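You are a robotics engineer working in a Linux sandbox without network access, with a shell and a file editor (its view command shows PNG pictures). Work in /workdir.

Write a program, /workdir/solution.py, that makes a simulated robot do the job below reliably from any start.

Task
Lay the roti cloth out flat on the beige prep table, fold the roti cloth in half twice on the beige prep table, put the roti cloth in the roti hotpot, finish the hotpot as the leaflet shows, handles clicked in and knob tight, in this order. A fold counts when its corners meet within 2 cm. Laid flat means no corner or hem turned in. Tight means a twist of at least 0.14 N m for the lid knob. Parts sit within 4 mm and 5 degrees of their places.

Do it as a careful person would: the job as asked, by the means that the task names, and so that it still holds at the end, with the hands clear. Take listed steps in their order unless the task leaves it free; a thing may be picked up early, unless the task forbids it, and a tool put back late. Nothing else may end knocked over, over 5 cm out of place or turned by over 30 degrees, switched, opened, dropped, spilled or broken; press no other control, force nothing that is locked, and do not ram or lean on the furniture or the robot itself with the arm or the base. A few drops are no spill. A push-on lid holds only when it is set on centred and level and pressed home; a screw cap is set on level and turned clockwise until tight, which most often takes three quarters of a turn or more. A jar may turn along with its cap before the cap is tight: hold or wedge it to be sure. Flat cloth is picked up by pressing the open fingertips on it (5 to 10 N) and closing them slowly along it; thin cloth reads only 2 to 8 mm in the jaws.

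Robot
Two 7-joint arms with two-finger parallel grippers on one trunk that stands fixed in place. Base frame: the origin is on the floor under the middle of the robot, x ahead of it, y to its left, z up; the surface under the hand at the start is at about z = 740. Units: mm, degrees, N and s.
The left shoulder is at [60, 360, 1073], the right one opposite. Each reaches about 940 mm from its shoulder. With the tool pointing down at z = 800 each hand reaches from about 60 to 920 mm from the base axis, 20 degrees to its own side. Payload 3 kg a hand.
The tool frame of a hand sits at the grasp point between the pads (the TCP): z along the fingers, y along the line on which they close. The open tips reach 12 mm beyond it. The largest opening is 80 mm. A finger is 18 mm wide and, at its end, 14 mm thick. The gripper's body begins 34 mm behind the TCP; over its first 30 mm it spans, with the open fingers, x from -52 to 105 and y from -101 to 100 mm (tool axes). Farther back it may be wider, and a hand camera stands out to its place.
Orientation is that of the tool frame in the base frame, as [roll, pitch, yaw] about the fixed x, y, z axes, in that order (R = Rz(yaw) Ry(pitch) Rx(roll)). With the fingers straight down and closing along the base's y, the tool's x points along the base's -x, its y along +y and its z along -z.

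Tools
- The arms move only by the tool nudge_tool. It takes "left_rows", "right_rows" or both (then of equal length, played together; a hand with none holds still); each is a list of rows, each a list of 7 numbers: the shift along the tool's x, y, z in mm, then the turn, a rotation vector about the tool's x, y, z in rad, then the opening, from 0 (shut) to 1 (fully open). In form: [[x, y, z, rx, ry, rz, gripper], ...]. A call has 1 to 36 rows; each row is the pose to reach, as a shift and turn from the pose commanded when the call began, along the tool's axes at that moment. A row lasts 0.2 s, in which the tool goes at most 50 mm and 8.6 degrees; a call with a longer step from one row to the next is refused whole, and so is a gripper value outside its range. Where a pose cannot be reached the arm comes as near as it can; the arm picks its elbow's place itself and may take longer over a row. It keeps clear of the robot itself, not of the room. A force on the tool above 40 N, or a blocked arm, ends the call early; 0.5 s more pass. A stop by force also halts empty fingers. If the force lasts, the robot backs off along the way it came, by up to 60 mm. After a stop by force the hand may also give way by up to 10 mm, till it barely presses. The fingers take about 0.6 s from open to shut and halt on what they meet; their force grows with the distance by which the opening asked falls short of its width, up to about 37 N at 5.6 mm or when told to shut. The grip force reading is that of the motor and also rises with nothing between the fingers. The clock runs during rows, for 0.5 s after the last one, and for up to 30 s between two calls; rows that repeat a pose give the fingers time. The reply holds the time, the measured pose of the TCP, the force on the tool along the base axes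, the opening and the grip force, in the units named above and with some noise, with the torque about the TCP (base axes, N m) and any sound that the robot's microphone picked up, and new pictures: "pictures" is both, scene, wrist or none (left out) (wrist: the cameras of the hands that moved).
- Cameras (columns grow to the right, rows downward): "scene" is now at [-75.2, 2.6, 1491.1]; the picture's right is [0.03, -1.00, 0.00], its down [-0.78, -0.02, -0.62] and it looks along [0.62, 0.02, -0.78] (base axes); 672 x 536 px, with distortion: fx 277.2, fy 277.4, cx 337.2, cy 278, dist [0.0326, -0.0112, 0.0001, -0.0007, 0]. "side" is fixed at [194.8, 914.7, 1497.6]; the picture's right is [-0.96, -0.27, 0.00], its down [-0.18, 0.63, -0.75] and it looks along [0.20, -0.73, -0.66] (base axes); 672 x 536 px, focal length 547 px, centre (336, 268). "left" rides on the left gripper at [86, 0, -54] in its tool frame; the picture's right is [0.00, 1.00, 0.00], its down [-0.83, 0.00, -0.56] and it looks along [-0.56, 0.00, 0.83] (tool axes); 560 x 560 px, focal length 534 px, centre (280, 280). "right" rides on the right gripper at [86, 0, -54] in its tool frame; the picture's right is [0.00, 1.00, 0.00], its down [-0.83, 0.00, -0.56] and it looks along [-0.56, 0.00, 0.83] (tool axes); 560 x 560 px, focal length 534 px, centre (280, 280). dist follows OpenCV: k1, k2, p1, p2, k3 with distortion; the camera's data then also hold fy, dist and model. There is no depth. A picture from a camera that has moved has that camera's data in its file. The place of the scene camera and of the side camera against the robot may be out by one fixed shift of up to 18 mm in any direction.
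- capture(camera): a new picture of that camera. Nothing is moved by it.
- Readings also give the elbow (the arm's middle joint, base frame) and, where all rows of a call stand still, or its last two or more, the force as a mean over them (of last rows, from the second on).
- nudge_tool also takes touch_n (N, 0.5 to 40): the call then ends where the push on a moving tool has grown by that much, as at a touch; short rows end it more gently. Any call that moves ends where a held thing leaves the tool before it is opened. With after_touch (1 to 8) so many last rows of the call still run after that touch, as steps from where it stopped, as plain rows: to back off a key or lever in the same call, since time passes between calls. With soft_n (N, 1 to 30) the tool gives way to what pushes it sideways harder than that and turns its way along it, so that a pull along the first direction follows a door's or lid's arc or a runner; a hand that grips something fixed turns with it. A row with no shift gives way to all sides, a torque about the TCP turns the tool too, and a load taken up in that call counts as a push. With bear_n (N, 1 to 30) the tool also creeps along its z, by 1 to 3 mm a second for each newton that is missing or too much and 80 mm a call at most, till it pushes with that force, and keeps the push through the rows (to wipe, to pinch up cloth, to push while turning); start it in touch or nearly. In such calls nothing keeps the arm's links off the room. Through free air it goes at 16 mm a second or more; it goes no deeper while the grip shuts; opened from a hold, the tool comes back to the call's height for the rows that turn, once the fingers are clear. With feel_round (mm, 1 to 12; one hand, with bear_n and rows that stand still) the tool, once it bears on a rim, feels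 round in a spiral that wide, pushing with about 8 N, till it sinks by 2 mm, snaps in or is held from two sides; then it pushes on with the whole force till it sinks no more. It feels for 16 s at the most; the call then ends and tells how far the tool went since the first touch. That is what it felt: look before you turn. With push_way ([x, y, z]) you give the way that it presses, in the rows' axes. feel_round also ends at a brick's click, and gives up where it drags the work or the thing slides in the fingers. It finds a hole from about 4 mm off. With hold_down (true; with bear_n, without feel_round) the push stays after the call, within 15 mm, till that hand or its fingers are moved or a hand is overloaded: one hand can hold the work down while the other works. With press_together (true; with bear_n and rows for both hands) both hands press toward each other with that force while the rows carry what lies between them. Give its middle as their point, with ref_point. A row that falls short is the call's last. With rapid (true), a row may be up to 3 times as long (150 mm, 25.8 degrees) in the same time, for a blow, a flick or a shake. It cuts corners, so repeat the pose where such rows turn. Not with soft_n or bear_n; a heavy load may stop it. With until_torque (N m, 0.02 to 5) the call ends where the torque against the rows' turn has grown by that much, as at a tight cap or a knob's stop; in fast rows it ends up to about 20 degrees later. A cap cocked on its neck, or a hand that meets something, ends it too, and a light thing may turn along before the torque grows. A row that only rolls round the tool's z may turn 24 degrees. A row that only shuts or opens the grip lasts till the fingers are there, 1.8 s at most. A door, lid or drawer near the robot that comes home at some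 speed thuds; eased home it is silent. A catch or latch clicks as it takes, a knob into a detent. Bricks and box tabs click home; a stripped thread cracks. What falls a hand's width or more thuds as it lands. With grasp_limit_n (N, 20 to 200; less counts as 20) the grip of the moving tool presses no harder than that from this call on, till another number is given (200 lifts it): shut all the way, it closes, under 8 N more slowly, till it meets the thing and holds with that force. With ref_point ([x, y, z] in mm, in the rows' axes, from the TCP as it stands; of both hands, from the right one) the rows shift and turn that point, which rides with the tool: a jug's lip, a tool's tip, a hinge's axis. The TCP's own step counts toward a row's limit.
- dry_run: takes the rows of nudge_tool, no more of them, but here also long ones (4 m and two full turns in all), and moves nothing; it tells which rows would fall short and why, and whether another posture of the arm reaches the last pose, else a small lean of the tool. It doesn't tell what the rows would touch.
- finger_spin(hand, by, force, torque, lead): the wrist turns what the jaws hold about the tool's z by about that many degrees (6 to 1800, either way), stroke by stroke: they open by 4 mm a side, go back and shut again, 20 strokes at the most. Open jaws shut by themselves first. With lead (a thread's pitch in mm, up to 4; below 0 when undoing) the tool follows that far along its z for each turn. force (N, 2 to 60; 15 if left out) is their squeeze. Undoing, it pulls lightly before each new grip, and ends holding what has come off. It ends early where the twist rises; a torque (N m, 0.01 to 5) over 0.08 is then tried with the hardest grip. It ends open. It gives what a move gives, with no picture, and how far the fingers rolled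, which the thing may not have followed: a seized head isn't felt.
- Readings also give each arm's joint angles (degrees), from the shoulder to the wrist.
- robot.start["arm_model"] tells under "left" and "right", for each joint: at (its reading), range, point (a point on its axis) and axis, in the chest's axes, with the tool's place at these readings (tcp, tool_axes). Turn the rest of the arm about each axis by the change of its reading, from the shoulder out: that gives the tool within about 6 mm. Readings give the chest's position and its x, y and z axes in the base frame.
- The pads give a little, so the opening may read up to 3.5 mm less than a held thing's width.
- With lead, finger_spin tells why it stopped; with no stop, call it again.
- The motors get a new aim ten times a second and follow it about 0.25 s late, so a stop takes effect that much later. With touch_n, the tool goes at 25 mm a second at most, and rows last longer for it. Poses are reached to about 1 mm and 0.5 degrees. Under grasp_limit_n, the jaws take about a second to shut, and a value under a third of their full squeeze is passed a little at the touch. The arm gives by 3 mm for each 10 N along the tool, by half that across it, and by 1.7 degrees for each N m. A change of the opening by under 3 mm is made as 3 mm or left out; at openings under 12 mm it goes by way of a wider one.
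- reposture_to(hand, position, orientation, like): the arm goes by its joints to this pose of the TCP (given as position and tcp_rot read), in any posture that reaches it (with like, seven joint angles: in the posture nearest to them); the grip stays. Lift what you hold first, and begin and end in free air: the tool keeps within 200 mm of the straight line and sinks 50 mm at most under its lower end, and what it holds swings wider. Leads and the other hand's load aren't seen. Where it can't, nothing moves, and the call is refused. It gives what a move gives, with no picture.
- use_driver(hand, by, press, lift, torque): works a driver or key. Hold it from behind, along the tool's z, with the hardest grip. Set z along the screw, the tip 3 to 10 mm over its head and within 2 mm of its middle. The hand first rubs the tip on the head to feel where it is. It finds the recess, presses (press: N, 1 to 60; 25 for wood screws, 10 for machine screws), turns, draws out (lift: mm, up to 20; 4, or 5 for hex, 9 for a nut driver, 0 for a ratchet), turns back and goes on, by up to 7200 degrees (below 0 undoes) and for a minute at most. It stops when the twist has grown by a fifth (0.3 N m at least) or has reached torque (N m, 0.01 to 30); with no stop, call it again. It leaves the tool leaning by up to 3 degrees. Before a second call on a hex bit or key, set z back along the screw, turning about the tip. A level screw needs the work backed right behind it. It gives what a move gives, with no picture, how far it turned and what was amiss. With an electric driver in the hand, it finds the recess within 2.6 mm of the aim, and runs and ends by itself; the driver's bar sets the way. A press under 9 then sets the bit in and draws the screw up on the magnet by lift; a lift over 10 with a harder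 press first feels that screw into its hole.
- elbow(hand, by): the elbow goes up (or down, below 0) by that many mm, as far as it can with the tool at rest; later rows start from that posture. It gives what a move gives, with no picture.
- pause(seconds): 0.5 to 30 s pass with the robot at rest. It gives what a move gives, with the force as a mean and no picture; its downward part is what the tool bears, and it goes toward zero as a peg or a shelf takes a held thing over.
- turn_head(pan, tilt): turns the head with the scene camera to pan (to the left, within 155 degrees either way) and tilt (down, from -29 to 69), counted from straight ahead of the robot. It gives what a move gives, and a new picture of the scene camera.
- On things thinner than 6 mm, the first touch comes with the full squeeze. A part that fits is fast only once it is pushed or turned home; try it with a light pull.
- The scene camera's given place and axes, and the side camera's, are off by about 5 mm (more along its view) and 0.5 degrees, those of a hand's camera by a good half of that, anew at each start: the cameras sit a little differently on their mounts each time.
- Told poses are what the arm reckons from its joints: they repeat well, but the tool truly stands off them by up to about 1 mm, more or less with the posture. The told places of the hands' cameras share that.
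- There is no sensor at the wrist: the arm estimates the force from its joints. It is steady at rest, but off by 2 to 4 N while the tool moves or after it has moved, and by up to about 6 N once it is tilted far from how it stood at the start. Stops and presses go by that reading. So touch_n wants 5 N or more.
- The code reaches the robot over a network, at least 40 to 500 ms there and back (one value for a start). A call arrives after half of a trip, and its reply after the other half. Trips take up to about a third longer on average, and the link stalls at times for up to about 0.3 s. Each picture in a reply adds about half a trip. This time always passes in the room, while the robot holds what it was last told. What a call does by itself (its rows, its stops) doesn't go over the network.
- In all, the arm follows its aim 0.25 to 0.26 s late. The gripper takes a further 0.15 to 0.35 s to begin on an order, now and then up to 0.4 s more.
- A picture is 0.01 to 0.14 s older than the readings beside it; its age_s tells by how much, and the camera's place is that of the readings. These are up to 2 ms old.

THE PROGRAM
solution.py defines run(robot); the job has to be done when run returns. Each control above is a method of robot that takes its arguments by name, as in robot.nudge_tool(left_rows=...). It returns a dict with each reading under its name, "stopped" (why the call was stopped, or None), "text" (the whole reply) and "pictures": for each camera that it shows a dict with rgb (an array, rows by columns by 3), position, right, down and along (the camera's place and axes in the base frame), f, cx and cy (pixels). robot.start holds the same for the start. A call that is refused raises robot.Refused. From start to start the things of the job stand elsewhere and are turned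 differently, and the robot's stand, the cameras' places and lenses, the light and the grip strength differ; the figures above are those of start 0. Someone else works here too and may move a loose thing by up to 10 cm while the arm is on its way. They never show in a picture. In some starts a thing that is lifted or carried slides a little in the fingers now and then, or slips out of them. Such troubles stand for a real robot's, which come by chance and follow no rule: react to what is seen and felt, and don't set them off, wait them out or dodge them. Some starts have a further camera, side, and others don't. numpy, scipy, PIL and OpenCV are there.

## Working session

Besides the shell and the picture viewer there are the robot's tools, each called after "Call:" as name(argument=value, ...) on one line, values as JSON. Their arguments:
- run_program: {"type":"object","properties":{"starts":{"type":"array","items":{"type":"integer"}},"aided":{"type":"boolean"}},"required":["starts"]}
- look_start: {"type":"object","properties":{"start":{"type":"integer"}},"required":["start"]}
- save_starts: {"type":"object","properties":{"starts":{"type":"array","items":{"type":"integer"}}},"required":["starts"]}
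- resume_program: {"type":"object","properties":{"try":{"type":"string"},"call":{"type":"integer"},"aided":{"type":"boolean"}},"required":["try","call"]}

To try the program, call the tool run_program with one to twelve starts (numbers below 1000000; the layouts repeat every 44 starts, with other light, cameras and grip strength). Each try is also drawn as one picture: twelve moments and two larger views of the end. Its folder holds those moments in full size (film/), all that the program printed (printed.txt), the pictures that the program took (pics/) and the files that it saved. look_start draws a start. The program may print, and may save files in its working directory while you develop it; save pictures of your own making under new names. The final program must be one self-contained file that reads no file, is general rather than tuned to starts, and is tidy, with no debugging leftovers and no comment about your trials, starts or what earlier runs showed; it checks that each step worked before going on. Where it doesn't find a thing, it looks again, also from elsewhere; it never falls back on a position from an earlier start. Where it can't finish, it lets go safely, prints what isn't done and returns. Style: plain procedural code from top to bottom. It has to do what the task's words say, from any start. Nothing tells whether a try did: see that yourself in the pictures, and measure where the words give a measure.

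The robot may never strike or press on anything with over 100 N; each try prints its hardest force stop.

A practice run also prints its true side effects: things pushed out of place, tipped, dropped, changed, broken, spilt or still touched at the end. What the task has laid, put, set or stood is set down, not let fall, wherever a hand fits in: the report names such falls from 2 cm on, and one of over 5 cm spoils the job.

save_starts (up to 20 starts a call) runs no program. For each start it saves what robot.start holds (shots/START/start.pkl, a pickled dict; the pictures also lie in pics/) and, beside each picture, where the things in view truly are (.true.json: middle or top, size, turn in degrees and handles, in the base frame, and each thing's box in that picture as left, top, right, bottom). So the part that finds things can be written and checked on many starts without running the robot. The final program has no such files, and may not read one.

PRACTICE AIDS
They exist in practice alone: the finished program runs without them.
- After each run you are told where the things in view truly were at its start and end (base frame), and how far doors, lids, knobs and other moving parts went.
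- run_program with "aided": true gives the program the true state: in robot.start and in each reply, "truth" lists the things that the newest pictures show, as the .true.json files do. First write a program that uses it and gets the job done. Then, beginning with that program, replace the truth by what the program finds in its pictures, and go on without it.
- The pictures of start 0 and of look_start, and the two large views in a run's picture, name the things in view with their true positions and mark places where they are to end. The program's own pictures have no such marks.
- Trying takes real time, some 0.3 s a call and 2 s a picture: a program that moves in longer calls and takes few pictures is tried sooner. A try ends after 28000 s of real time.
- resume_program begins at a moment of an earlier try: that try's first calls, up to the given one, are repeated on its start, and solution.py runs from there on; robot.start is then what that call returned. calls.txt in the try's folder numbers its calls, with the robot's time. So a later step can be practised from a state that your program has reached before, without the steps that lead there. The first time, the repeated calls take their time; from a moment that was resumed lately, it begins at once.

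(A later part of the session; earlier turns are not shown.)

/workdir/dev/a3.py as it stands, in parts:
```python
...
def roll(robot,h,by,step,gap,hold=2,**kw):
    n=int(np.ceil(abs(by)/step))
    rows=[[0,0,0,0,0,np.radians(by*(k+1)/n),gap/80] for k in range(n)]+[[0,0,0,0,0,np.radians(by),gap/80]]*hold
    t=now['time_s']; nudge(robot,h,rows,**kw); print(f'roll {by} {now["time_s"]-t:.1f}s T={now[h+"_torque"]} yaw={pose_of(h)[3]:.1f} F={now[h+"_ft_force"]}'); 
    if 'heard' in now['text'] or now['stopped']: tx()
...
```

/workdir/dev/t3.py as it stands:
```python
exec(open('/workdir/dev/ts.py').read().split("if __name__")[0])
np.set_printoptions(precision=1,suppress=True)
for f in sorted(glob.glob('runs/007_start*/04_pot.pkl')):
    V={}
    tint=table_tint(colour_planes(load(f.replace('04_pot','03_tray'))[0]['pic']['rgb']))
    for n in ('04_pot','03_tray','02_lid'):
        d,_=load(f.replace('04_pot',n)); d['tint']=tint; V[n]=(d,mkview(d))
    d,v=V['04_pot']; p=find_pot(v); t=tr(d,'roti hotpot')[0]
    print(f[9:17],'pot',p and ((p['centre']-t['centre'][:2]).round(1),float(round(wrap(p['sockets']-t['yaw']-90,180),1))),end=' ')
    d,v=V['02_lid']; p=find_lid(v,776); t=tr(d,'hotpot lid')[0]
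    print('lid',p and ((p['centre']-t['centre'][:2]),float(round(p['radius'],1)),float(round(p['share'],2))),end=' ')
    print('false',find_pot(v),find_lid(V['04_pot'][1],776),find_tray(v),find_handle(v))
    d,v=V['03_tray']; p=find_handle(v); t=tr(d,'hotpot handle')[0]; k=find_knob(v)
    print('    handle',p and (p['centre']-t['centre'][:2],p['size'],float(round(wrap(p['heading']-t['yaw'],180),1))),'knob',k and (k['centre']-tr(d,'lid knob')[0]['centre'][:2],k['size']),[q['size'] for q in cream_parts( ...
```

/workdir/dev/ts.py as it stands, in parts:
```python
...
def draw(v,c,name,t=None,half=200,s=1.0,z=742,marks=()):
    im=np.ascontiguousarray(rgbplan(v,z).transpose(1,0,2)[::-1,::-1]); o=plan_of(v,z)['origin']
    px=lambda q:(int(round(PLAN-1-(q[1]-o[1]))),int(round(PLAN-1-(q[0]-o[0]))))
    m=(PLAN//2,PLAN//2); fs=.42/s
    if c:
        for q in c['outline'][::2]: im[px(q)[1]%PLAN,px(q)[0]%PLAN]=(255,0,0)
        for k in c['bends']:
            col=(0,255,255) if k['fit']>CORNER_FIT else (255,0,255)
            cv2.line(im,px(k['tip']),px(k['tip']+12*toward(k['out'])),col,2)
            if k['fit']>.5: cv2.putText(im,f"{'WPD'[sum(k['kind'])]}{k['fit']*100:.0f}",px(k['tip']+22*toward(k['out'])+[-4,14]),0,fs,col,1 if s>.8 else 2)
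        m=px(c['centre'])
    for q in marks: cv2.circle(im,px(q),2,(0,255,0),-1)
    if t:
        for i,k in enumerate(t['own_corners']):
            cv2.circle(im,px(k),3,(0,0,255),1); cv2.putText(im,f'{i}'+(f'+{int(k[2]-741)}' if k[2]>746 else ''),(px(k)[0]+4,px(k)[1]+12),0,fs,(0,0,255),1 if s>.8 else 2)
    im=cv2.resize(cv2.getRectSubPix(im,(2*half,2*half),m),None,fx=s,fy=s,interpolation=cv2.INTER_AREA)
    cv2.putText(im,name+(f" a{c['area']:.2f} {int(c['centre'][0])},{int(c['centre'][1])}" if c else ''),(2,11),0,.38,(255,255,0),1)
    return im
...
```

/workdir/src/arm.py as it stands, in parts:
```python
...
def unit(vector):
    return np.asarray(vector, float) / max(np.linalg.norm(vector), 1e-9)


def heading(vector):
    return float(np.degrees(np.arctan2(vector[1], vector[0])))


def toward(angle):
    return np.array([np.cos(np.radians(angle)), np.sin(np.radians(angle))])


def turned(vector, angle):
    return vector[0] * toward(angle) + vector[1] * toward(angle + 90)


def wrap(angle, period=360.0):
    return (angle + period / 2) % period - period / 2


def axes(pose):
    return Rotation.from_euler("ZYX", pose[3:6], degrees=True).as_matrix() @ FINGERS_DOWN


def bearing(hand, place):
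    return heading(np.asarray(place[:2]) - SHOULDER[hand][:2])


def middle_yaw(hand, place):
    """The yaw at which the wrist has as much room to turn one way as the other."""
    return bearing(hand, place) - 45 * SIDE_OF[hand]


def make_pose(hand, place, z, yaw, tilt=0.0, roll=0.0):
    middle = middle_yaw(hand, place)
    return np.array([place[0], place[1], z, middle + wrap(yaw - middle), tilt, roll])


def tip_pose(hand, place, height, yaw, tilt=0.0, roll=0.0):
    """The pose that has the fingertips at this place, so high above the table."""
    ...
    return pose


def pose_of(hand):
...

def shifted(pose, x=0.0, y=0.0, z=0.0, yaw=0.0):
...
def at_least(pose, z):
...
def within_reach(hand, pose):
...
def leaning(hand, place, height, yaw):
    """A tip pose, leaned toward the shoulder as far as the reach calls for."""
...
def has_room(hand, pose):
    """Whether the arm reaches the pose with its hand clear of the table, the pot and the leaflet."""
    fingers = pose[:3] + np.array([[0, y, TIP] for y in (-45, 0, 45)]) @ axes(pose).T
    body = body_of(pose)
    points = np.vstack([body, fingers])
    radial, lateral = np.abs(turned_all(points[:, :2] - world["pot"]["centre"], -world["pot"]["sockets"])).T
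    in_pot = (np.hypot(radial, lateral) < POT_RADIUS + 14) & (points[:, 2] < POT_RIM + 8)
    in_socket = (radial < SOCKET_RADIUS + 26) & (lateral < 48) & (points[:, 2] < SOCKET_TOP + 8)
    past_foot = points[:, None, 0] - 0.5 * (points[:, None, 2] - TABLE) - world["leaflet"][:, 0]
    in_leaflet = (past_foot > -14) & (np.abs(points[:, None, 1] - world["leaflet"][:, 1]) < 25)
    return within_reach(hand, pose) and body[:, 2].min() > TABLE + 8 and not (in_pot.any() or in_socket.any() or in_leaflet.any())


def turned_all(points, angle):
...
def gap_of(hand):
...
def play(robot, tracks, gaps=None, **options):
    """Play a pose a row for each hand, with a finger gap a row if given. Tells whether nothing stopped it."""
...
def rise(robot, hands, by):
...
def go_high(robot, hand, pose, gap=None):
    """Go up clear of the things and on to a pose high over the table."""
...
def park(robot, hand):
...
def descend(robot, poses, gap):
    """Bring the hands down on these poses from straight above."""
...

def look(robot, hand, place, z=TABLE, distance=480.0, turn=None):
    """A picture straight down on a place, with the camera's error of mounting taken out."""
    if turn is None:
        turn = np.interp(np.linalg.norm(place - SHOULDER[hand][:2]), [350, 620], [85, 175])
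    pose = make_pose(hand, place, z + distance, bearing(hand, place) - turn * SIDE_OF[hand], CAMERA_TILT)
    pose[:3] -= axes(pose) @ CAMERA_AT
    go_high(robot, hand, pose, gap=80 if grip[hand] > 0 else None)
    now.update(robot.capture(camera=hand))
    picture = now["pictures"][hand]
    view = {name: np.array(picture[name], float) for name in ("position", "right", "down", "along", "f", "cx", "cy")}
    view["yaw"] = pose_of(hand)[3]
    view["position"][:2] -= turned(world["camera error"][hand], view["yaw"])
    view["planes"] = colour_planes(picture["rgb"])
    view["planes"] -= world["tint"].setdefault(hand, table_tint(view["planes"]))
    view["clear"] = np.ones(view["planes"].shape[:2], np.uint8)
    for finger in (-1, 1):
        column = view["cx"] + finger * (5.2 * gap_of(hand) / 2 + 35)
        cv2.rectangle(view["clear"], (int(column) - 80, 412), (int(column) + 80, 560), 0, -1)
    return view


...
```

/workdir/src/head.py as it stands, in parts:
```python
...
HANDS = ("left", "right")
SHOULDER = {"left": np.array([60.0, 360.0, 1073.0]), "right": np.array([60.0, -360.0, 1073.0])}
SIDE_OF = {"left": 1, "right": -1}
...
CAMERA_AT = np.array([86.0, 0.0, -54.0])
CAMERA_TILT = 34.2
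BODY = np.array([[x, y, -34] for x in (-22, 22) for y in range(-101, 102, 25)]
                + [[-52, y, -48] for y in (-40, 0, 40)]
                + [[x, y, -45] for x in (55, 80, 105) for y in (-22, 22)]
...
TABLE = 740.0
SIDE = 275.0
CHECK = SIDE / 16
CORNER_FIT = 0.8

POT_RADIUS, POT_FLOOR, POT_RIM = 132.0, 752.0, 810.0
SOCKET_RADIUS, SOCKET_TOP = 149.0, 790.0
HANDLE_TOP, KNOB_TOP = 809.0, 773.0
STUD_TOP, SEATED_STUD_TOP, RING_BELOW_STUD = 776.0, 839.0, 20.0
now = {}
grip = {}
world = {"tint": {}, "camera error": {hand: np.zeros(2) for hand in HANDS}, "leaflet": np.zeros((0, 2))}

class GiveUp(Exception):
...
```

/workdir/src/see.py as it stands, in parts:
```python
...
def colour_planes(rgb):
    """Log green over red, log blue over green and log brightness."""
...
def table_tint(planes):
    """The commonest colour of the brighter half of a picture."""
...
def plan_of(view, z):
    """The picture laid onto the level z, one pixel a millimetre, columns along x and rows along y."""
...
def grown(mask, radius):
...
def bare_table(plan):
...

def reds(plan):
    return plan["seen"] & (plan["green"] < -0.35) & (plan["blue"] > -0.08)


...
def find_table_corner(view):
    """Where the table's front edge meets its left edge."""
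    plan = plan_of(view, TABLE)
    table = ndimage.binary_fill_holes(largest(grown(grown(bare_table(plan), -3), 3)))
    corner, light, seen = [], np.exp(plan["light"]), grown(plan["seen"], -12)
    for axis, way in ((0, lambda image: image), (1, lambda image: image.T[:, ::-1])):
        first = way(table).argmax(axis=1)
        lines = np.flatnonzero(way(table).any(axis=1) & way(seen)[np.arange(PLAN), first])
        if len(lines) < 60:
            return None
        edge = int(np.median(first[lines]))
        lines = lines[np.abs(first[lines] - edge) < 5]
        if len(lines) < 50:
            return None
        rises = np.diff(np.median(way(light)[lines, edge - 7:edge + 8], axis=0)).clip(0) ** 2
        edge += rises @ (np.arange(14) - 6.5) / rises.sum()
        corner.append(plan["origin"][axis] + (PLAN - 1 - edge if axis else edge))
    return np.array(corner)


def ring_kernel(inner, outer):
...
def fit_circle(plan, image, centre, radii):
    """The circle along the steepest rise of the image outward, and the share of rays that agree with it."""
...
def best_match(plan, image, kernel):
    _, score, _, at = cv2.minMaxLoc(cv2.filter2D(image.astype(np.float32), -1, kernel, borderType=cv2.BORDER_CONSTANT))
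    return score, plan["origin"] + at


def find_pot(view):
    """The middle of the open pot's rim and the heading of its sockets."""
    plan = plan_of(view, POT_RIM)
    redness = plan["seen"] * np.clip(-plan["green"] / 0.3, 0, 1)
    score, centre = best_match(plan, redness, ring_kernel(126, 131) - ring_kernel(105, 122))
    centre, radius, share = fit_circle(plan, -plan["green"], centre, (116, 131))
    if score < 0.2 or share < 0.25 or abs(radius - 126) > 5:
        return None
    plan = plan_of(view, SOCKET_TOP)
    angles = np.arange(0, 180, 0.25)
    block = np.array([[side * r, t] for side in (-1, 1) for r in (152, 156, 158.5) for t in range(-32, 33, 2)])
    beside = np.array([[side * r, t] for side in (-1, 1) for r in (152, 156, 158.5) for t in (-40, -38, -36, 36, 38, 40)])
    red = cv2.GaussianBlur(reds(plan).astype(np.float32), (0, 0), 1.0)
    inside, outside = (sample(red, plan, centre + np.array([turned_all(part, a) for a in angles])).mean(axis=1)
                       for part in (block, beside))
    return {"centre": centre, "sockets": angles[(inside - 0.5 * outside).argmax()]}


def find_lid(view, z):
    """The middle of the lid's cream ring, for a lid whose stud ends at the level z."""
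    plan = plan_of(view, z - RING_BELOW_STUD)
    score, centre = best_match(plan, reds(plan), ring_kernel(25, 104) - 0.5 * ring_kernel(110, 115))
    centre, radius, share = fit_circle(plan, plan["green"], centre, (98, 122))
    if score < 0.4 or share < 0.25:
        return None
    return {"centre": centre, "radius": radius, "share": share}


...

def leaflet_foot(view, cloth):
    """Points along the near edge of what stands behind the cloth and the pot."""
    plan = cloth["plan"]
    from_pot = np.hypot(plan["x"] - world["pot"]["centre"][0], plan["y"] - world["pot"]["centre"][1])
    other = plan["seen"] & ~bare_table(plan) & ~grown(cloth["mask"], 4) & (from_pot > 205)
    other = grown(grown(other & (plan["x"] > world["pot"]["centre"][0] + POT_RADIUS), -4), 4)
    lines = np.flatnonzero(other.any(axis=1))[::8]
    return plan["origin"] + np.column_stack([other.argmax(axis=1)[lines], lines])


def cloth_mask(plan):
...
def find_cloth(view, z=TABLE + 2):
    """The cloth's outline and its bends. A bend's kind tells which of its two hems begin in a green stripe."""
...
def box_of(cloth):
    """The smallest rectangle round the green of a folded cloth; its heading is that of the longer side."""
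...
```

```bash
cd /workdir; python3 - <<'E'
s=open('src/see.py').read()
s=s.replace('''def reds(plan):
    return plan["seen"] & (plan["green"] < -0.35) & (plan["blue"] > -0.08)
''','''def redness(plan, full=0.3):
    return (plan["seen"] * (plan["blue"] > -0.1) * np.clip(-plan["green"] / full, 0, 1)).astype(np.float32)
''')
s=s.replace('''    redness = plan["seen"] * np.clip(-plan["green"] / 0.3, 0, 1)
    score, centre = best_match(plan, redness, ring_kernel(126, 131) - ring_kernel(105, 122))
    centre, radius, share = fit_circle(plan, -plan["green"], centre, (116, 131))
    if score < 0.2 or share < 0.25 or abs(radius - 126) > 5:''','''    score, centre = best_match(plan, redness(plan), ring_kernel(127, 132) - ring_kernel(105, 122))
    centre, radius, share = fit_circle(plan, -plan["green"], centre, (117, 134))
    if score < 0.2 or share < 0.25 or abs(radius - STEEL_RADIUS) > 5:''')
s=s.replace('red = cv2.GaussianBlur(reds(plan).astype(np.float32), (0, 0), 1.0)','red = cv2.GaussianBlur(redness(plan, 0.4), (0, 0), 1.0)')
s=s.replace('''angles[(inside - 0.5 * outside).argmax()]}''','''angles[(inside - 0.5 * outside).argmax()], "radius": radius}''')
s=s.replace('''    score, centre = best_match(plan, reds(plan), ring_kernel(25, 104) - 0.5 * ring_kernel(110, 115))
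    centre, radius, share = fit_circle(plan, plan["green"], centre, (98, 122))
    if score < 0.4 or share < 0.25:
        return None
    return {"centre": centre, "radius": radius, "share": share}''','''    score, centre = best_match(plan, redness(plan), ring_kernel(20, 128))
    centre, radius, share = fit_circle(plan, plan["green"], centre, (92, 122))
    return {"centre": centre, "radius": radius} if score > 0.4 and share > 0.25 and abs(radius - 107.5) < 6 else None''')
s=s.replace('''    return np.array(corner)
''','''    return {"centre": np.array(corner)}
''')
s=s.replace('cv2.filter2D(image.astype(np.float32), -1','cv2.filter2D(image, -1')
open('src/see.py','w').write(s)

s=open('src/head.py').read()
s=s.replace('POT_RADIUS, POT_FLOOR, POT_RIM = 132.0, 752.0, 810.0','POT_RADIUS, STEEL_RADIUS, POT_FLOOR, POT_RIM = 132.0, 127.4, 752.0, 810.0')
s=s.replace('np.zeros(2) for hand','np.zeros(3) for hand')
open('src/head.py','w').write(s)

s=open('src/arm.py').read()
s=s.replace('points[:, None, 0] - 0.5 * (points','points[:, None, 0] - 0.55 * (points')
a=s.index('def look(robot')
s=s[:a]+'''def set_gap(robot, hand, gap):
    play(robot, {hand: [pose_of(hand)] * 2}, [gap] * 2)
    return gap_of(hand)


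# ---------------------------------------------------------------- looking

def glance(robot, hand, aim):
    """A picture from where the hand is, with the camera's error of mounting and its colour cast taken out."""
    now.update(robot.capture(camera=hand))
    picture, error = now["pictures"][hand], world["camera error"][hand]
    view = {name: np.array(picture[name], float) for name in ("position", "right", "down", "along", "f", "cx", "cy")}
    view.update(aim=aim, yaw=pose_of(hand)[3], planes=colour_planes(picture["rgb"]))
    view["position"] -= [*turned(error, view["yaw"]), error[2]]
    view["planes"] -= world["tint"].setdefault(hand, table_tint(view["planes"]))
    view["clear"] = np.ones(view["planes"].shape[:2], np.uint8)
    for finger in (-1, 1):
        column = int(view["cx"] + finger * (2.6 * gap_of(hand) + 35))
        cv2.rectangle(view["clear"], (column - 80, 412), (column + 80, 560), 0, -1)
    return view


def look(robot, hand, place, z, turn=None):
    """A picture straight down on a place at the level z."""
    if turn is None:
        turn = np.interp(np.linalg.norm(place - SHOULDER[hand][:2]), [350, 620], [85, 175])
    pose = make_pose(hand, place, z + LOOK_FROM[hand], bearing(hand, place) - turn * SIDE_OF[hand], CAMERA_TILT)
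    pose[:3] -= axes(pose) @ CAMERA_AT
    go_high(robot, hand, pose, gap=80)
    return glance(robot, hand, place)


def locate(robot, hand, name, finder, likely, z, within=12.0):
    """Find a thing and look straight down on it. The search begins at the likely place and spreads over the table."""
    grid = [np.array([x, y]) for x in (400.0, 620.0) for y in SIDE_OF[hand] * np.arange(-100.0, 750, 200)]
    for place in [np.asarray(likely, float)] + sorted(grid, key=lambda spot: np.linalg.norm(spot - likely)):
        for _ in range(4):
            found = finder(look(robot, hand, place, z))
            if found is None:
                break
            if np.linalg.norm(found["centre"] - place) < within and found.get("whole", True):
                return found
            place = found["centre"]
        else:
            return found
    raise GiveUp(f"the {name} is not to be seen")


def calibrate(robot, hand, finder, place, z):
    """Find how far the camera sits off sideways, from one thing seen with the hand turned both ways."""
    for turns in ((-75, 95), (-30, 140)):
        views = [look(robot, hand, place, z, turn) for turn in turns]
        seen = [finder(view) for view in views]
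        if all(seen):
            frames = [np.column_stack([toward(view["yaw"]), toward(view["yaw"] + 90)]) for view in views]
            error = np.linalg.solve(frames[0] - frames[1], seen[0]["centre"] - seen[1]["centre"])
            if np.linalg.norm(error) < 15:
                world["camera error"][hand][:2] += error
                return seen[0]["centre"] - frames[0] @ error
    raise GiveUp(f"the {hand} camera can't be checked")


def locate_pot(robot, hand):
    """Find the pot anew; the size of its rim in the picture corrects the camera's height."""
    world["pot"] = locate(robot, hand, "hotpot", find_pot, world["pot"]["centre"], POT_RIM, within=25)
    world["camera error"][hand][2] += LOOK_FROM[hand] * (1 - STEEL_RADIUS / world["pot"]["radius"])
    return world["pot"]


'''
open('src/arm.py','w').write(s)
s=open('src/head.py').read()
s=s.replace('CAMERA_TILT = 34.2\n','CAMERA_TILT = 34.2\nLOOK_FROM = {"left": 470.0, "right": 360.0}\n')
s=s.replace('"leaflet": np.zeros((0, 2))}','"leaflet": np.zeros((0, 2)),\n         "pot": {"centre": np.array([550.0, 0.0])}}')
open('src/head.py','w').write(s)
E
cat > src/cloth.py <<'E'
# ---------------------------------------------------------------- handling cloth

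def view_cloth(robot, z=TABLE + 2):
    cloth = locate(robot, "left", "roti cloth", lambda view: find_cloth(view, z), world["cloth"], TABLE, within=90)
    world["cloth"] = cloth["centre"]
    return cloth


def pinch_pose(hand, place, yaw, tilts=(0, 6, -6, 12, -12, 18, 24, 30)):
    """The least tilted pose in which the hand has room to pinch at a place, if there is one."""
    poses = (tip_pose(hand, place, 3, yaw, tilt) for tilt in tilts)
    return next((pose for pose in poses if has_room(hand, pose)), None)


def corner_pose(hand, tip, out, turn=180):
    return pinch_pose(hand, tip - 40 * toward(out), out + turn)


def holds_cloth(hand):
    return gap_of(hand) > 0.8


def pinch(robot, poses, gap=46):
    """Press the open fingertips on the cloth and close them slowly along it. Tells whether all hands hold it."""
    for opening in (gap, gap + 10, gap + 20):
        if not descend(robot, poses, opening):
            return False
        gaps = np.concatenate([[opening] * 3, np.arange(opening - 5.5, 0, -5.5), [0] * 4])
        # Rows that only shut the grip would each wait for the fingers, so the hand stirs a little.
        stirs = 0.15 * (-1.0) ** np.arange(len(gaps)) * (np.diff(gaps, prepend=opening) < 0)
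        play(robot, {hand: [shifted(pose_of(hand), *stir * toward(pose[3])) for stir in stirs]
                     for hand, pose in poses.items()}, gaps, bear_n=8)
        poses = {hand: pose for hand, pose in poses.items() if not holds_cloth(hand)}
        if not poses:
            return True
        rise(robot, poses, 20)
    return False


def smooth_out(robot, ways):
    """Let pinched corners go, stroking each outward so that it lies flat."""
    gaps = np.concatenate([[0, 0], np.linspace(12, 44, 8), [44]])
    runs = np.concatenate([[0, 0], np.linspace(3, 22, 8), [22]])
    play(robot, {hand: [shifted(pose_of(hand), *run * toward(way)) for run in runs] for hand, way in ways.items()},
         gaps, bear_n=5)
    rise(robot, ways, 60)


def let_cloth_go(robot, hands):
    """Lower the hands to the table, open them and take them away."""
    for hand in hands:
        if holds_cloth(hand) and grip[hand] == 0:
            move(robot, {hand: [shifted(pose_of(hand), z=min(TABLE + 35 - pose_of(hand)[2], 0))]}, step=25)
    move(robot, {hand: [pose_of(hand)] for hand in hands}, hold=2, gap=50)
    rise(robot, hands, 60)
    park(robot, "right")


def shove(robot, at, to, turn=0.0, yaws=(-90, 90, 0, 180, -45, 45, -135, 135), gap=80):
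    """Press the left hand's open fingertips on the cloth and slide it over the table as it lies."""
    for yaw in yaws:
        start = tip_pose("left", at, 5, yaw)
        end = shifted(start, *(to - at), yaw=turn)
        if has_room("left", start) and has_room("left", end):
            break
    else:
        return False
    if not descend(robot, {"left": start}, gap):
        return False
    start = pose_of("left")
    count = int(max(np.linalg.norm(to - at) / 15, abs(turn) / 7)) + 1
    track = [start] * 6 + [shifted(start, *part * (to - at), yaw=part * turn) for part in np.arange(1, count + 1) / count]
    free = play(robot, {"left": track + track[-1:]}, bear_n=6)
    rise(robot, ["left"], 50)
    world["cloth"] = to + turned(world["cloth"] - at, turn)
    return free


def both_hands(x, y, span, height, yaw):
    return {"right": leaning("right", [x, y], height, yaw), "left": leaning("left", [x, y + span], height, -yaw)}


def carry_with_both(robot, stations, **options):
    arrived = move(robot, {hand: [station[hand] for station in stations] for hand in HANDS}, **options)
    return arrived and all(holds_cloth(hand) for hand in HANDS)


# ---------------------------------------------------------------- spreading the cloth

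def follows(first, second):
    """Whether the checks allow that one hem joins these corners, with the cloth to the left of it."""
    return first["kind"][1] == second["kind"][0] and first["kind"][0] != second["kind"][1]


def flat_corners(cloth):
    """The corners counterclockwise from the near right one, if the cloth lies flat with nothing turned in."""
    corners = [bend for bend in cloth["bends"] if bend["fit"] > 0.7]
    if len(corners) != 4 or not all(map(follows, corners, corners[1:] + corners[:1])):
        return None
    tips = np.array([corner["tip"] for corner in corners])
    if np.linalg.norm(tips - np.roll(tips, 1, axis=0), axis=1).min() < SIDE - 11 or cloth["area"] < 0.94:
        return None
    return np.roll(tips, -tips.sum(axis=1).argmin(), axis=0)


def corner_pairs(cloth):
    """Pairs of bends that may be the two ends of a hem, the likeliest first."""
    corners = [bend for bend in cloth["bends"] if bend["fit"] > 0.62]
    pairs = []
    for first, second in itertools.permutations(corners, 2):
        hem = second["tip"] - first["tip"]
        splay = np.array([wrap(first["out"] - heading(hem) + 135), wrap(second["out"] - heading(hem) + 45)])
        merit = first["fit"] + second["fit"] - np.abs(splay).sum() / 400
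        if follows(first, second) and 100 < np.linalg.norm(hem) < SIDE + 12 and np.abs(splay).max() < 70 and merit > 1.35:
            pairs.append({"ends": (first, second), "merit": merit})
    return sorted(pairs, key=lambda pair: -pair["merit"])


def laying_stations(outward):
    """Where the hands go to hang the cloth by a hem and draw it out over the table, away from the robot or toward it."""
    way, y = 1 if outward else -1, world["pot"]["centre"][1] + 252
    start = max(world["front"] - 22, 280) if outward else max(world["front"], 290) + 305
    return [both_hands(start + way * run, y, 198, height, 90 + 45 * way)
            for run, height in ((0, 300), (0, 250), (80, 205), (220, 40), (260, 12), (265, 6))]


def pair_grips(tips, outs, outward):
    """The poses for taking a hem by its corners and laying it that way, if the hands have room for them."""
    hands = ("right", "left") if outward else ("left", "right")
    grips = {hand: corner_pose(hand, tip, out) for hand, tip, out in zip(hands, tips, outs)}
    if any(pose is None for pose in grips.values()):
        return None
    hang = laying_stations(outward)[0]
    turns_fit = all(abs(hang[hand][3] - grips[hand][3]) < 125 and within_reach(hand, hang[hand]) for hand in HANDS)
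    on_the_way = ({hand: grips[hand] + part * (hang[hand] - grips[hand]) for hand in HANDS} for part in (0, 0.25, 0.5, 0.75))
    return grips if turns_fit and all(map(hands_apart, on_the_way)) else None


def lay_out(robot, grips, outward):
    stations = laying_stations(outward)
    if pinch(robot, grips):
        lifted = {hand: shifted(pose_of(hand), z=50) for hand in HANDS}
        halfway = {hand: at_least((lifted[hand] + stations[0][hand]) / 2, TABLE + 260) for hand in HANDS}
        if carry_with_both(robot, [lifted, halfway, stations[0]], step=35, hold=4) and carry_with_both(robot, stations[1:], step=25):
            smooth_out(robot, {hand: stations[-1][hand][3] + 180 for hand in HANDS})
            world["cloth"] = (stations[-1]["left"][:2] + stations[-1]["right"][:2]) / 2 - [110 if outward else -110, 0]
            park(robot, "right")
            return
    let_cloth_go(robot, HANDS)


def lies_clear(points):
    """Whether cloth with this outline would be on the table and off the pot and the leaflet."""
    return (points[:, 0].min() > world["front"] - 15 and points[:, 1].max() < world["left edge"] - 10
            and np.linalg.norm(points - world["pot"]["centre"], axis=1).min() > SOCKET_RADIUS + 20
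            and cdist(points, world["leaflet"]).min(initial=99) > 20)


def bring_within_reach(robot, cloth, pair):
    """Slide and turn the cloth as little as lets both hands take this pair of corners."""
    depth = cv2.distanceTransform(cloth["mask"].astype(np.uint8), cv2.DIST_L2, 5)
    at = cloth["plan"]["origin"] + cv2.minMaxLoc(cv2.GaussianBlur(depth, (0, 0), 12))[3]
    tips, outs = (np.array([end[key] for end in pair["ends"]]) for key in ("tip", "out"))
    places = [np.array([max(world["front"], 280) + x, world["pot"]["centre"][1] + y])
              for x in range(70, 260, 45) for y in range(280, 470, 45)]
    choices = sorted(itertools.product(places, range(-180, 180, 20)),
                     key=lambda choice: np.linalg.norm(choice[0] - at) + 2 * abs(choice[1]))
    for to, turn in choices:
        moved = to + turned_all(tips - at, turn)
        if lies_clear(to + turned_all(cloth["outline"][::20] - at, turn)) and all(
                pair_grips(moved + margin, outs + turn + slack, True) for margin, slack in (((20, 20), 15), ((0, -15), -15))):
            return depth.max() > 30 and shove(robot, at, to, turn, gap=np.clip(2 * depth.max() - 34, 30, 80))
    return False


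def drag_out(robot, cloth, tried, chance):
    """Pull a corner, or else what sticks out most, away from the heap and over the free part of the table."""
    middle = np.array([max(world["front"], 280) + 180, world["pot"]["centre"][1] + 410])
    places = [middle + 170 * toward(angle) for angle in range(0, 360, 30)]
    rim = [{"fit": 0.0, "tip": tip, "out": heading(tip - cloth["centre"])} for tip in cloth["outline"][::90]]
    choices = []
    for bend, place in itertools.product(cloth["bends"] + rim, places):
        pull, sticks_out = place - bend["tip"], bend["tip"] - cloth["centre"]
        merit = (2 * bend["fit"] + np.linalg.norm(sticks_out) / 300 + unit(pull) @ unit(sticks_out)
                 + min(np.linalg.norm(pull), 200) / 200 + 0.6 * unit(place - middle) @ unit(pull)
                 - 0.7 * sum(np.linalg.norm(bend["tip"] - spot) < 60 for spot in tried[-3:]) + chance.normal(0, 0.05 * len(tried)))
        choices.append((merit, bend, place))
    for _, bend, place in sorted(choices, key=lambda choice: -choice[0]):
        for turn in (180, 0, 140, -140, 40, -40):
            start = corner_pose("left", bend["tip"], bend["out"], turn)
            if start is None:
                continue
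            way = heading(place - start[:2])
            end = shifted(tip_pose("left", place, 7, 0), yaw=0)
            end[3] = np.clip(start[3] + wrap(way - bend["out"]), middle_yaw("left", place) - 150, middle_yaw("left", place) + 150)
            if not has_room("left", end):
                continue
            tried.append(bend["tip"])
            if pinch(robot, {"left": start}, gap=50):
                move(robot, {"left": [shifted(pose_of("left"), z=14), shifted((start + end) / 2, z=14), end]}, step=20)
                smooth_out(robot, {"left": bend["out"] + end[3] - start[3]})
                world["cloth"], tried[-1] = place - 100 * toward(way), place + 45 * toward(way)
            else:
                let_cloth_go(robot, ["left"])
            return
    raise GiveUp("no part of the cloth can be taken")


def spread(robot):
    """Work on the cloth until it lies flat on the table, and give its corners."""
    tried, chance, shoved = [], np.random.default_rng(0), False
    for _ in range(20):
        cloth = view_cloth(robot)
        corners, pairs = flat_corners(cloth), corner_pairs(cloth)
        overhang = world["front"] - cloth["outline"][:, 0].min()
        if overhang > -3 and cloth["area"] > 0.7 and not shoved:
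            shoved = shove(robot, cloth["centre"] + [60, 0], cloth["centre"] + [100 + overhang, 0])
            continue
        if corners is not None:
            return corners
        ways = [(pair_grips(*([end[key] for end in pair["ends"]] for key in ("tip", "out")), outward), outward)
                for pair in pairs if pair["merit"] > pairs[0]["merit"] - 0.3 for outward in (True, False)]
        ways = [way for way in ways if way[0]]
        if ways:
            lay_out(robot, *ways[0])
            shoved = False
        elif pairs and not shoved and bring_within_reach(robot, cloth, pairs[0]):
            shoved = True
        else:
            drag_out(robot, cloth, tried, chance)
            shoved = False
    raise GiveUp("the cloth won't lie flat")


# ---------------------------------------------------------------- folding the cloth

def view_folded(robot, z):
    return box_of(view_cloth(robot, z))


def fold_line_grips(corners):
    right, left = corners[:2].mean(axis=0), corners[2:].mean(axis=0)
    along = heading(left - right)
    grips = {"right": pinch_pose("right", right + 20 * toward(along), along, (0, -5, -10)),
             "left": pinch_pose("left", left - 20 * toward(along), along + 180, (0,))}
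    return None if any(pose is None for pose in grips.values()) else grips


def square_up(robot, corners):
    """Slide the flat cloth as little as lets both hands take it by its middle line."""
    centre, turn = corners.mean(axis=0), wrap(90 - heading(corners[2:].sum(axis=0) - corners[:2].sum(axis=0)))
    places = [np.array([world["front"] + x, world["pot"]["centre"][1] + y]) for x in range(145, 260, 12) for y in range(340, 450, 10)]
    for to in sorted(places, key=lambda place: np.linalg.norm(place - centre)):
        moved = to + turned_all(corners - centre, turn)
        if all(fold_line_grips(moved + margin) for margin in ((5, 5), (0, -8))):
            lead = 60 * unit(to - centre)
            return shove(robot, centre + lead, to + turned(lead, turn), turn)
    return False


def fold_once(robot):
    """Lift the flat cloth by its middle line, so that its halves hang together, and lay it down as a strip."""
    for _ in range(3):
        corners = spread(robot)
        grips = fold_line_grips(corners)
        if grips or not square_up(robot, corners):
            break
    if not grips:
        return False
    span = np.linalg.norm(grips["left"][:2] - grips["right"][:2]) + 1
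    x, y = max(world["front"] + 45, 400), world["pot"]["centre"][1] + 262
    hang = [both_hands(x + run, y, span, height, 90) for run, height in ((100, 150), (180, 165))]
    lay = [both_hands(x + run, y, span, height, 90) for run, height in ((180, 125), (130, 100), (40, 25), (0, 10), (0, 8))]
    laid = (pinch(robot, grips, gap=50)
            and carry_with_both(robot, [{hand: shifted(pose_of(hand), z=30) for hand in HANDS}] + hang, step=25, hold=4)
            and carry_with_both(robot, lay, step=20))
    let_cloth_go(robot, HANDS)
    world["cloth"] = np.array([x + 50, y + span / 2])
    strip = view_folded(robot, TABLE + 5)
    return laid and abs(strip["width"] - SIDE / 2) < 9 and abs(strip["length"] - SIDE) < 14


def edge_pose(x, y, height, lean=SCOOP_LEAN):
    """The left hand's fingertips at this place, with the hand leaned out over the table's left edge."""
    return tip_pose("left", [x, y], height, 0, 0, -lean)


def push_over_edge(robot, length):
    """Slide the folded cloth until it lies square with one end over the table's left edge. Gives its right end's middle."""
    wanted = world["left edge"] + OVERHANG - length
    for _ in range(4):
        box = view_folded(robot, TABLE + 5)
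        skew = wrap(box["heading"] - 90, 90)
        reach = box["length"] if abs(wrap(box["heading"] - 90, 180)) < 45 else box["width"]
        end = box["centre"] - reach / 2 * toward(90 + skew)
        if abs(end[1] - wanted) < 5 and abs(skew) < 3:
            return end, skew
        x = np.clip(end[0], world["front"] + 85, 540)
        shove(robot, end + (length - 62) * toward(90 + skew), np.array([x, wanted + length - 62]), -skew, yaws=(-90, 90))
    return None, 0


def scoop(robot, x):
    """Close the left hand round what hangs over the table's left edge, one finger from below. Gives the thickness held."""
    def lower_tip_at(out, height, gap):
        across = toward(SCOOP_LEAN) * gap / 2
        return edge_pose(x, world["left edge"] + out - across[0], height + across[1])

    approach = [edge_pose(x, world["left edge"] + 30, 90, 20), lower_tip_at(55, -36, 80), lower_tip_at(5, -36, 80)]
    closing = [(5, -26, 80), (5, -16, 72), (5, -8, 60), (4, -3, 48), (4, 0, 36), (3, 1, 24), (3, 2, 12)] + [(3, 3, 0)] * 4
    if move(robot, {"left": approach}, gap=80):
        play(robot, {"left": [lower_tip_at(*row) for row in closing]}, [row[2] for row in closing])
    return gap_of("left")


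def back_off_edge(robot):
    move(robot, {"left": [pose_of("left")]}, hold=2, gap=30)
    move(robot, {"left": [shifted(pose_of("left"), y=60), shifted(pose_of("left"), y=60, z=100)]}, step=20)


def fold_again(robot):
    """Take the strip's left end at the table's edge and lay it over onto the right end."""
    for _ in range(3):
        end, skew = push_over_edge(robot, SIDE)
        if end is None:
            return False
        off_middle = (SIDE / 4 - 48) * toward(skew)
        start = end + off_middle + SIDE * toward(90 + skew)
        if 1.2 < scoop(robot, start[0]) < 8:
            break
        back_off_edge(robot)
    else:
        return False
    crease = end[1] + SIDE / 2
    radius = world["left edge"] + 3 - crease
    arc = [edge_pose(np.interp(angle, [0, 180], [start[0], end[0] + off_middle[0]]), crease + radius * toward(angle)[0],
                     0.8 * radius * toward(angle)[1] + angle / 15, np.interp(angle, [30, 130], [SCOOP_LEAN, -27]))
           for angle in range(15, 181, 15)]
    move(robot, {"left": arc}, step=25)
    move(robot, {"left": [pose_of("left")]}, hold=3, gap=20)
    move(robot, {"left": [shifted(pose_of("left"), y=-35, z=8), shifted(pose_of("left"), y=-50, z=60)]}, step=15)
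    world["cloth"] = end + [0, SIDE / 4]
    packet = view_folded(robot, TABLE + 7)
    return SIDE / 2 - 14 < packet["width"] and packet["length"] < SIDE / 2 + 12


def fold_cloth(robot):
    for _ in range(3):
        if fold_once(robot) and fold_again(robot):
            return
    raise GiveUp("the folds don't come out true")


def stow_cloth(robot):
    """Take the folded cloth by its open edges at the table's edge and lay it on the floor of the pot."""
    packet = view_folded(robot, TABLE + 7)
    turn = 180 - wrap(packet["heading"] - 90, 90)
    if not shove(robot, packet["centre"], packet["centre"], turn, yaws=(-135, -90, -170)):
        raise GiveUp("the folded cloth can't be turned")
    pot = locate_pot(robot, "left")
    for _ in range(3):
        end, skew = push_over_edge(robot, SIDE / 2 - 4)
        if end is not None and 2.6 < scoop(robot, end[0] - SIDE / 4 + 55 - SIDE / 2 * toward(skew)[1]) < 10:
            break
        back_off_edge(robot)
    else:
        raise GiveUp("the folded cloth can't be taken")
    x, edge = pose_of("left")[0], world["left edge"]
    move(robot, {"left": [edge_pose(x, edge - 10, 50), edge_pose(x, edge - 60, 130, 20), edge_pose(x, edge - 120, 200, 0)]}, step=20, hold=2)
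    stations = [leaning("left", pot["centre"] + [55 - SIDE / 4, y], height, 0)
                for y, height in ((-68, 215), (-68, 130), (-38, 108), (17, 60), (42, 30))]
    move(robot, {"left": stations[:1]}, step=30, hold=3)
    move(robot, {"left": stations[1:]}, step=15, hold=2)
    move(robot, {"left": [pose_of("left")]}, hold=3, gap=44)
    move(robot, {"left": [shifted(pose_of("left"), z=90)]}, step=15)
    world["cloth"] = pot["centre"]
    packet = view_folded(robot, POT_FLOOR + 7)
    park(robot, "left")
    if np.linalg.norm(packet["centre"] - pot["centre"]) > 45 or packet["length"] > SIDE / 2 + 18:
        raise GiveUp("the cloth doesn't lie folded in the hotpot")


E
sed -i 's/^CORNER_FIT = 0.8/SCOOP_LEAN, OVERHANG = 58.0, 22.0/' src/head.py
cat > src/pot.py <<'E'
# ---------------------------------------------------------------- finishing the hotpot

def take(robot, name, finder, likely, top, grip_z, gap, width, yaw_of):
    """Find a part and grip it from above with the right hand. Gives the place where it stood."""
    for _ in range(4):
        part = locate(robot, "right", name, finder, likely, top)
        likely = part["centre"]
        pose = make_pose("right", part["centre"], grip_z, yaw_of(part))
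        if move(robot, {"right": [at_least(pose, 890), shifted(pose, z=30)]}, gap=gap) and move(robot, {"right": [pose]}, step=12):
            if abs(set_gap(robot, "right", 0) - width) < 2.5:
                return part["centre"]
            set_gap(robot, "right", gap)
        rise(robot, ["right"], 80)
    raise GiveUp(f"the {name} can't be gripped")


def press_down(robot, force, rows=10, **options):
    """Press what the right hand holds straight down, and give the height at which the hand ends."""
    play(robot, {"right": [pose_of("right")] * rows}, bear_n=force, **options)
    return pose_of("right")[2]


def let_part_go(robot, gap):
    """Ease the push off, open the fingers and go up."""
    set_gap(robot, "right", gap)
    rise(robot, ["right"], 70)


def check_right_camera(robot):
    park(robot, "left")
    pot = locate_pot(robot, "right")
    world["tray"] = locate(robot, "right", "handle tray", find_tray, pot["centre"] + [-50, -280], HANDLE_TOP, within=40)["centre"]
    knob = locate(robot, "right", "lid knob", find_knob, world["tray"] - [60, 0], KNOB_TOP, within=30)
    world["knob"] = calibrate(robot, "right", find_knob, knob["centre"], KNOB_TOP)


def wrist_yaw(place, yaw):
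    """Of the two yaws that give the same grip, the one that leaves the right wrist more room."""
    middle = middle_yaw("right", place)
    return middle + wrap(yaw - middle, 180)


def fit_handles(robot):
    check_right_camera(robot)
    first = world["pot"]["sockets"]
    for socket in (first, first + 180):
        pot = locate_pot(robot, "right")
        socket += wrap(pot["sockets"] - socket, 180)
        take(robot, "handle", find_handle, world["tray"] + [20, 0], HANDLE_TOP, HANDLE_TOP - 7, 40, 11.5,
             lambda handle: wrist_yaw(handle["centre"], handle["heading"]))
        place = pot["centre"] + SOCKET_RADIUS * toward(socket)
        over = make_pose("right", place, 856, wrist_yaw(place, socket + 90))
        move(robot, {"right": [at_least(pose_of("right"), 850)]}, step=20)
        move(robot, {"right": [at_least(pose_of("right"), 895), at_least(over, 895), over]}, hold=1)
        if press_down(robot, 24) > 841:
            rise(robot, ["right"], 6)
            if press_down(robot, 26, feel_round=3) > 841:
                raise GiveUp("a handle doesn't click in")
        let_part_go(robot, 35)


def fit_lid(robot):
    pot = locate_pot(robot, "right")
    take(robot, "lid", lambda view: find_lid(view, STUD_TOP), world["tray"] + [30, -280], STUD_TOP, STUD_TOP + 3, 25, 5.3,
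         lambda lid: middle_yaw("right", lid["centre"]))
    over = make_pose("right", pot["centre"], 858, pose_of("right")[3])
    move(robot, {"right": [shifted(pose_of("right"), z=30)]}, step=10)
    move(robot, {"right": [at_least(pose_of("right"), 895), at_least(over, 895), over]}, step=25, hold=2)
    if press_down(robot, 8) > SEATED_STUD_TOP + 5 and press_down(robot, 10, feel_round=4) > SEATED_STUD_TOP + 5:
        raise GiveUp("the lid doesn't sink into the pot")
    let_part_go(robot, 25)


def twist(robot, by, step, **options):
    """Turn the right hand clockwise while it bears down, and give the torque that it then feels."""
    start = pose_of("right")
    angles = np.concatenate([np.linspace(0, by, int(by / step) + 2)[1:], [by] * 3])
    play(robot, {"right": [shifted(start, yaw=-angle) for angle in angles]}, bear_n=14, **options)
    return now["right_torque"][2]


def fit_knob(robot):
    lid = locate(robot, "right", "lid", lambda view: find_lid(view, SEATED_STUD_TOP), world["pot"]["centre"], SEATED_STUD_TOP)
    middle = middle_yaw("right", lid["centre"])
    take(robot, "lid knob", find_knob, world["knob"], KNOB_TOP, KNOB_TOP - 5, 60, 35,
         lambda knob: world["tray heading"] if False else wrist_yaw(knob["centre"], 0))
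    over = make_pose("right", lid["centre"], 868, middle + 140)
    move(robot, {"right": [at_least(pose_of("right"), 900), at_least(over, 900), over]}, hold=1)
    if press_down(robot, 8, feel_round=3) > 860:
        raise GiveUp("the knob doesn't go onto the stud")
    for _ in range(8):
        twist(robot, 250, 23, until_torque=0.25)
        if np.mean([twist(robot, 7, 4) for _ in range(4)]) > 0.22:
            return let_part_go(robot, 55)
        height = pose_of("right")[2]
        set_gap(robot, "right", 50)
        back = make_pose("right", lid["centre"], height + 1, middle + 140)
        start = pose_of("right")
        play(robot, {"right": [shifted(start, z=height + 1 - start[2], yaw=angle) for angle in np.linspace(0, back[3] - start[3], 15)]})
        set_gap(robot, "right", 0)
    raise GiveUp("the knob doesn't come tight")


E
cat > src/main.py <<'E'
# ---------------------------------------------------------------- the job

def survey(robot):
    """Find the table's edges, the pot, the cloth and the leaflet with the left hand's camera."""
    park(robot, "right")
    glance(robot, "left", None)
    world["tint"].clear()
    corner = locate(robot, "left", "table's corner", find_table_corner, [400, 600], TABLE, within=150)["centre"]
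    world["front"], world["left edge"] = calibrate(robot, "left", find_table_corner, corner + [60, -60], TABLE)
    world["cloth"] = locate_pot(robot, "left")["centre"] + [40, 220]
    cloth = view_cloth(robot)
    world["leaflet"] = leaflet_foot(look(robot, "left", cloth["centre"] + [110, 0], TABLE), cloth)


def let_go(robot):
    """Set down what the hands hold, open them and take them clear."""
    for hand in HANDS:
        if grip[hand] == 0 and gap_of(hand) > 0.8:
            move(robot, {hand: [shifted(pose_of(hand), z=TABLE + 20 - pose_of(hand)[2])]}, step=15, touch_n=8)
        set_gap(robot, hand, 60)
        park(robot, hand)


def run(robot):
    now.update(robot.start)
    grip.update({hand: 80 for hand in HANDS})
    steps = [("look the table over", survey), ("spread the cloth and fold it twice", fold_cloth),
             ("put the cloth in the hotpot", stow_cloth), ("click the handles in", fit_handles),
             ("put the lid on", fit_lid), ("screw the knob tight", fit_knob)]
    for index, (_, step) in enumerate(steps):
        try:
            step(robot)
        except (GiveUp, robot.Refused) as reason:
            print(f"Stopped: {reason}. Not done: {', '.join(name for name, _ in steps[index:])}.")
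            let_go(robot)
            return
    park(robot, "right")
    print("The cloth lies folded in the hotpot, and the hotpot is finished.")
E
python3 - <<'E'
s=open('/workdir/src/main.py').read()
s=s.replace('''    glance(robot, "left", None)
    world["tint"].clear()
''','')
s=s.replace('''    cloth = view_cloth(robot)
    world["leaflet"] = leaflet_foot(look(robot, "left", cloth["centre"] + [110, 0], TABLE), cloth)''','''    world["leaflet"] = leaflet_foot(look(robot, "left", np.array([world["front"] + 320, world["cloth"][1]]), TABLE))''')
open('/workdir/src/main.py','w').write(s)
s=open('/workdir/src/see.py').read()
s=s.replace('def leaflet_foot(view, cloth):','def leaflet_foot(view):').replace('''    plan = cloth["plan"]
    from_pot''','''    plan = plan_of(view, TABLE)
    cloth = cloth_mask(plan)[0]
    from_pot''').replace('''    other = plan["seen"] & ~bare_table(plan) & ~grown(cloth["mask"], 4) & (from_pot > 205)
''','''    other = plan["seen"] & ~bare_table(plan) & (from_pot > 205)
    if cloth is not None:
        other &= ~grown(cloth, 4)
''')
open('/workdir/src/see.py','w').write(s)
s=open('/workdir/src/pot.py').read()
s=s.replace('world["tray heading"] if False else ','')
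open('/workdir/src/pot.py','w').write(s)
E
cat > dev/hooks.py <<'E'


# ======== DEV HOOKS
import pickle, builtins, functools, time, traceback
_n = [0]; _depth = [0]; _R = [None]
def log(*a):
    with open('log.txt', 'a') as f: builtins.print(f"{now.get('time_s', 0):6.0f}" + ' ' * (1 + _depth[0]), *a, file=f)
def brief(v):
    if isinstance(v, (bool, np.bool_)) or v is None or isinstance(v, str): return str(v)
    if isinstance(v, (int, float, np.number)): return f'{float(v):.1f}'.rstrip('0').rstrip('.') if v else '0'
    if isinstance(v, dict): return '{' + ' '.join(f'{k}:{brief(x)}' for k, x in v.items() if k not in ('plan', 'mask', 'tinted', 'outline', 'bends', 'hull', 'ends')) + '}'
    if isinstance(v, (list, tuple, np.ndarray)): return '[' + ','.join(brief(x) for x in v) + ']' if len(v) < 9 else '..'
    return '_'
def tru(name): return [t for t in now.get('truth') or [] if t['name'] == name and 'centre' in t]
def _trace(name, args=True):
    f = globals()[name]
    @functools.wraps(f)
    def g(*a, **k):
        log(name, *(brief(x) for x in a[1:] if args), f'(call {_R[0].n})'); _depth[0] += 1
        try: r = f(*a, **k)
        finally: _depth[0] -= 1
        if r is not None: log(' ->', brief(r), 'gaps', now['left_finger_gap'], now['right_finger_gap'])
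        return r
    globals()[name] = g
for _f in ('pinch', 'shove', 'lay_out', 'scoop', 'calibrate', 'take', 'press_down', 'twist', 'push_over_edge'): _trace(_f)
for _f in ('drag_out', 'bring_within_reach', 'fold_once', 'fold_again', 'stow_cloth', 'square_up', 'let_cloth_go', 'spread', 'fit_handles', 'fit_lid', 'fit_knob'): _trace(_f, False)
_glance = glance
def glance(robot, hand, aim):
    v = _glance(robot, hand, aim); _n[0] += 1
    pic = dict(now['pictures'][hand]); name = traceback.extract_stack()[-4].name
    pickle.dump({'pic': pic, 'truth': now.get('truth'), 'tint': world['tint'][hand], 'position': v['position'], 'clear': v['clear'], 'aim': aim, 'world': dict(world), 'call': _R[0].n},
                open(f'{_n[0]:03d}_{name}.pkl', 'wb'))
    return v
_locate = locate
def locate(robot, hand, name, *a, **k):
    r = _locate(robot, hand, name, *a, **k)
    key = {'hotpot': 'roti hotpot', 'handle': 'hotpot handle', 'lid': 'hotpot lid'}.get(name, name); T = tru(key)
    if name == 'roti cloth':
        t = T[0] if T else None
        log(f'#{_n[0]} cloth a={r["area"]:.2f}', brief(r['centre'].round()), ' '.join(f"{'WPD'[sum(b['kind'])]}{b['fit']*100:.0f}" for b in r['bends'] if b['fit'] > .5), 'box', brief([box_of(r)[k] for k in ('length', 'width', 'heading')]),
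            t and (brief(t['own_corners']), t['lies_open'], t['top_z']), f'(call {_R[0].n})')
    else:
        T = sorted(T, key=lambda t: np.linalg.norm(r['centre'] - t['centre'][:2]))
        log(f'#{_n[0]}', name, brief(r), T and ('err', brief(r['centre'] - T[0]['centre'][:2]), T[0]['yaw']))
    return r
_move = move
def move(robot, paths, *a, **k):
    r = _move(robot, paths, *a, **k)
    if not r: log('MOVE SHORT', {h: (brief(pose_of(h)), brief(p[-1]), brief(now[h + '_joint angles'])) for h, p in paths.items()})
    return r
class Spy:
    def __init__(s, robot, n): s.r = robot; s.n = n; s.start = robot.start; s.Refused = robot.Refused
    def __getattr__(s, name):
        def call(**k):
            r = getattr(s.r, name)(**k); s.n += 1
            if name == 'reposture_to': log('reposture', k['hand'], brief(now[k['hand'] + '_joint angles']), brief(r[k['hand'] + '_joint angles']))
            odd = [l[:170] for l in r['text'].split('\n') if l.startswith(('heard', 'stopped')) or 'left the' in l]
            if odd: log('!!', *odd, f'(call {s.n})')
            return r
        return call
def print(*a): log(*a); builtins.print(*a)
_run = run
def dev(robot, body=None, saved=None, n=0):
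    robot = _R[0] = Spy(robot, n)
    try:
        if body is None: return _run(robot)
        now.update(robot.start); grip.update({h: 0 if gap_of(h) < 12 else min(gap_of(h), 80) for h in HANDS})
        if saved: world.update(pickle.loads(saved))
        body(robot)
    except GiveUp as e: print('GiveUp', e)
    except Exception: log(traceback.format_exc()); raise
    finally: log('END cpu', round(time.process_time()), brief(world.get('camera error')))
E
cat > dev/b.sh <<'E'
cd /workdir; cat src/head.py src/arm.py src/see.py src/cloth.py src/pot.py src/main.py > solution.py
if [ -n "$1" ]; then cat dev/hooks.py >> solution.py; [ -n "$2" ] && cat dev/$2.py >> solution.py; echo "def run(robot): $1" >> solution.py; fi
python3 -c "import ast;ast.parse(open('solution.py').read())"; python3 -m pyflakes solution.py 2>/dev/null | grep -v redefinition; wc -l solution.py
E
sed -i 's/CORNER_FIT/.8/' dev/ts.py
sh dev/b.sh "dev(robot, lambda r: (survey(r), spread(r)))"; python3 dev/t3.py | grep start | cut -c1-200
```

```text
1155 solution.py
start1/0 pot (array([-2.4, -2.6]), -0.2) Traceback (most recent call last):
  File "/workdir/dev/t3.py", line 11, in <module>
    print('lid',p and ((p['centre']-t['centre'][:2]),float(round(p['radius'],1)),float(round(p['share'],2))),end=' ')
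                                                                                             ~^^^^^^^^^
KeyError: 'share'
```

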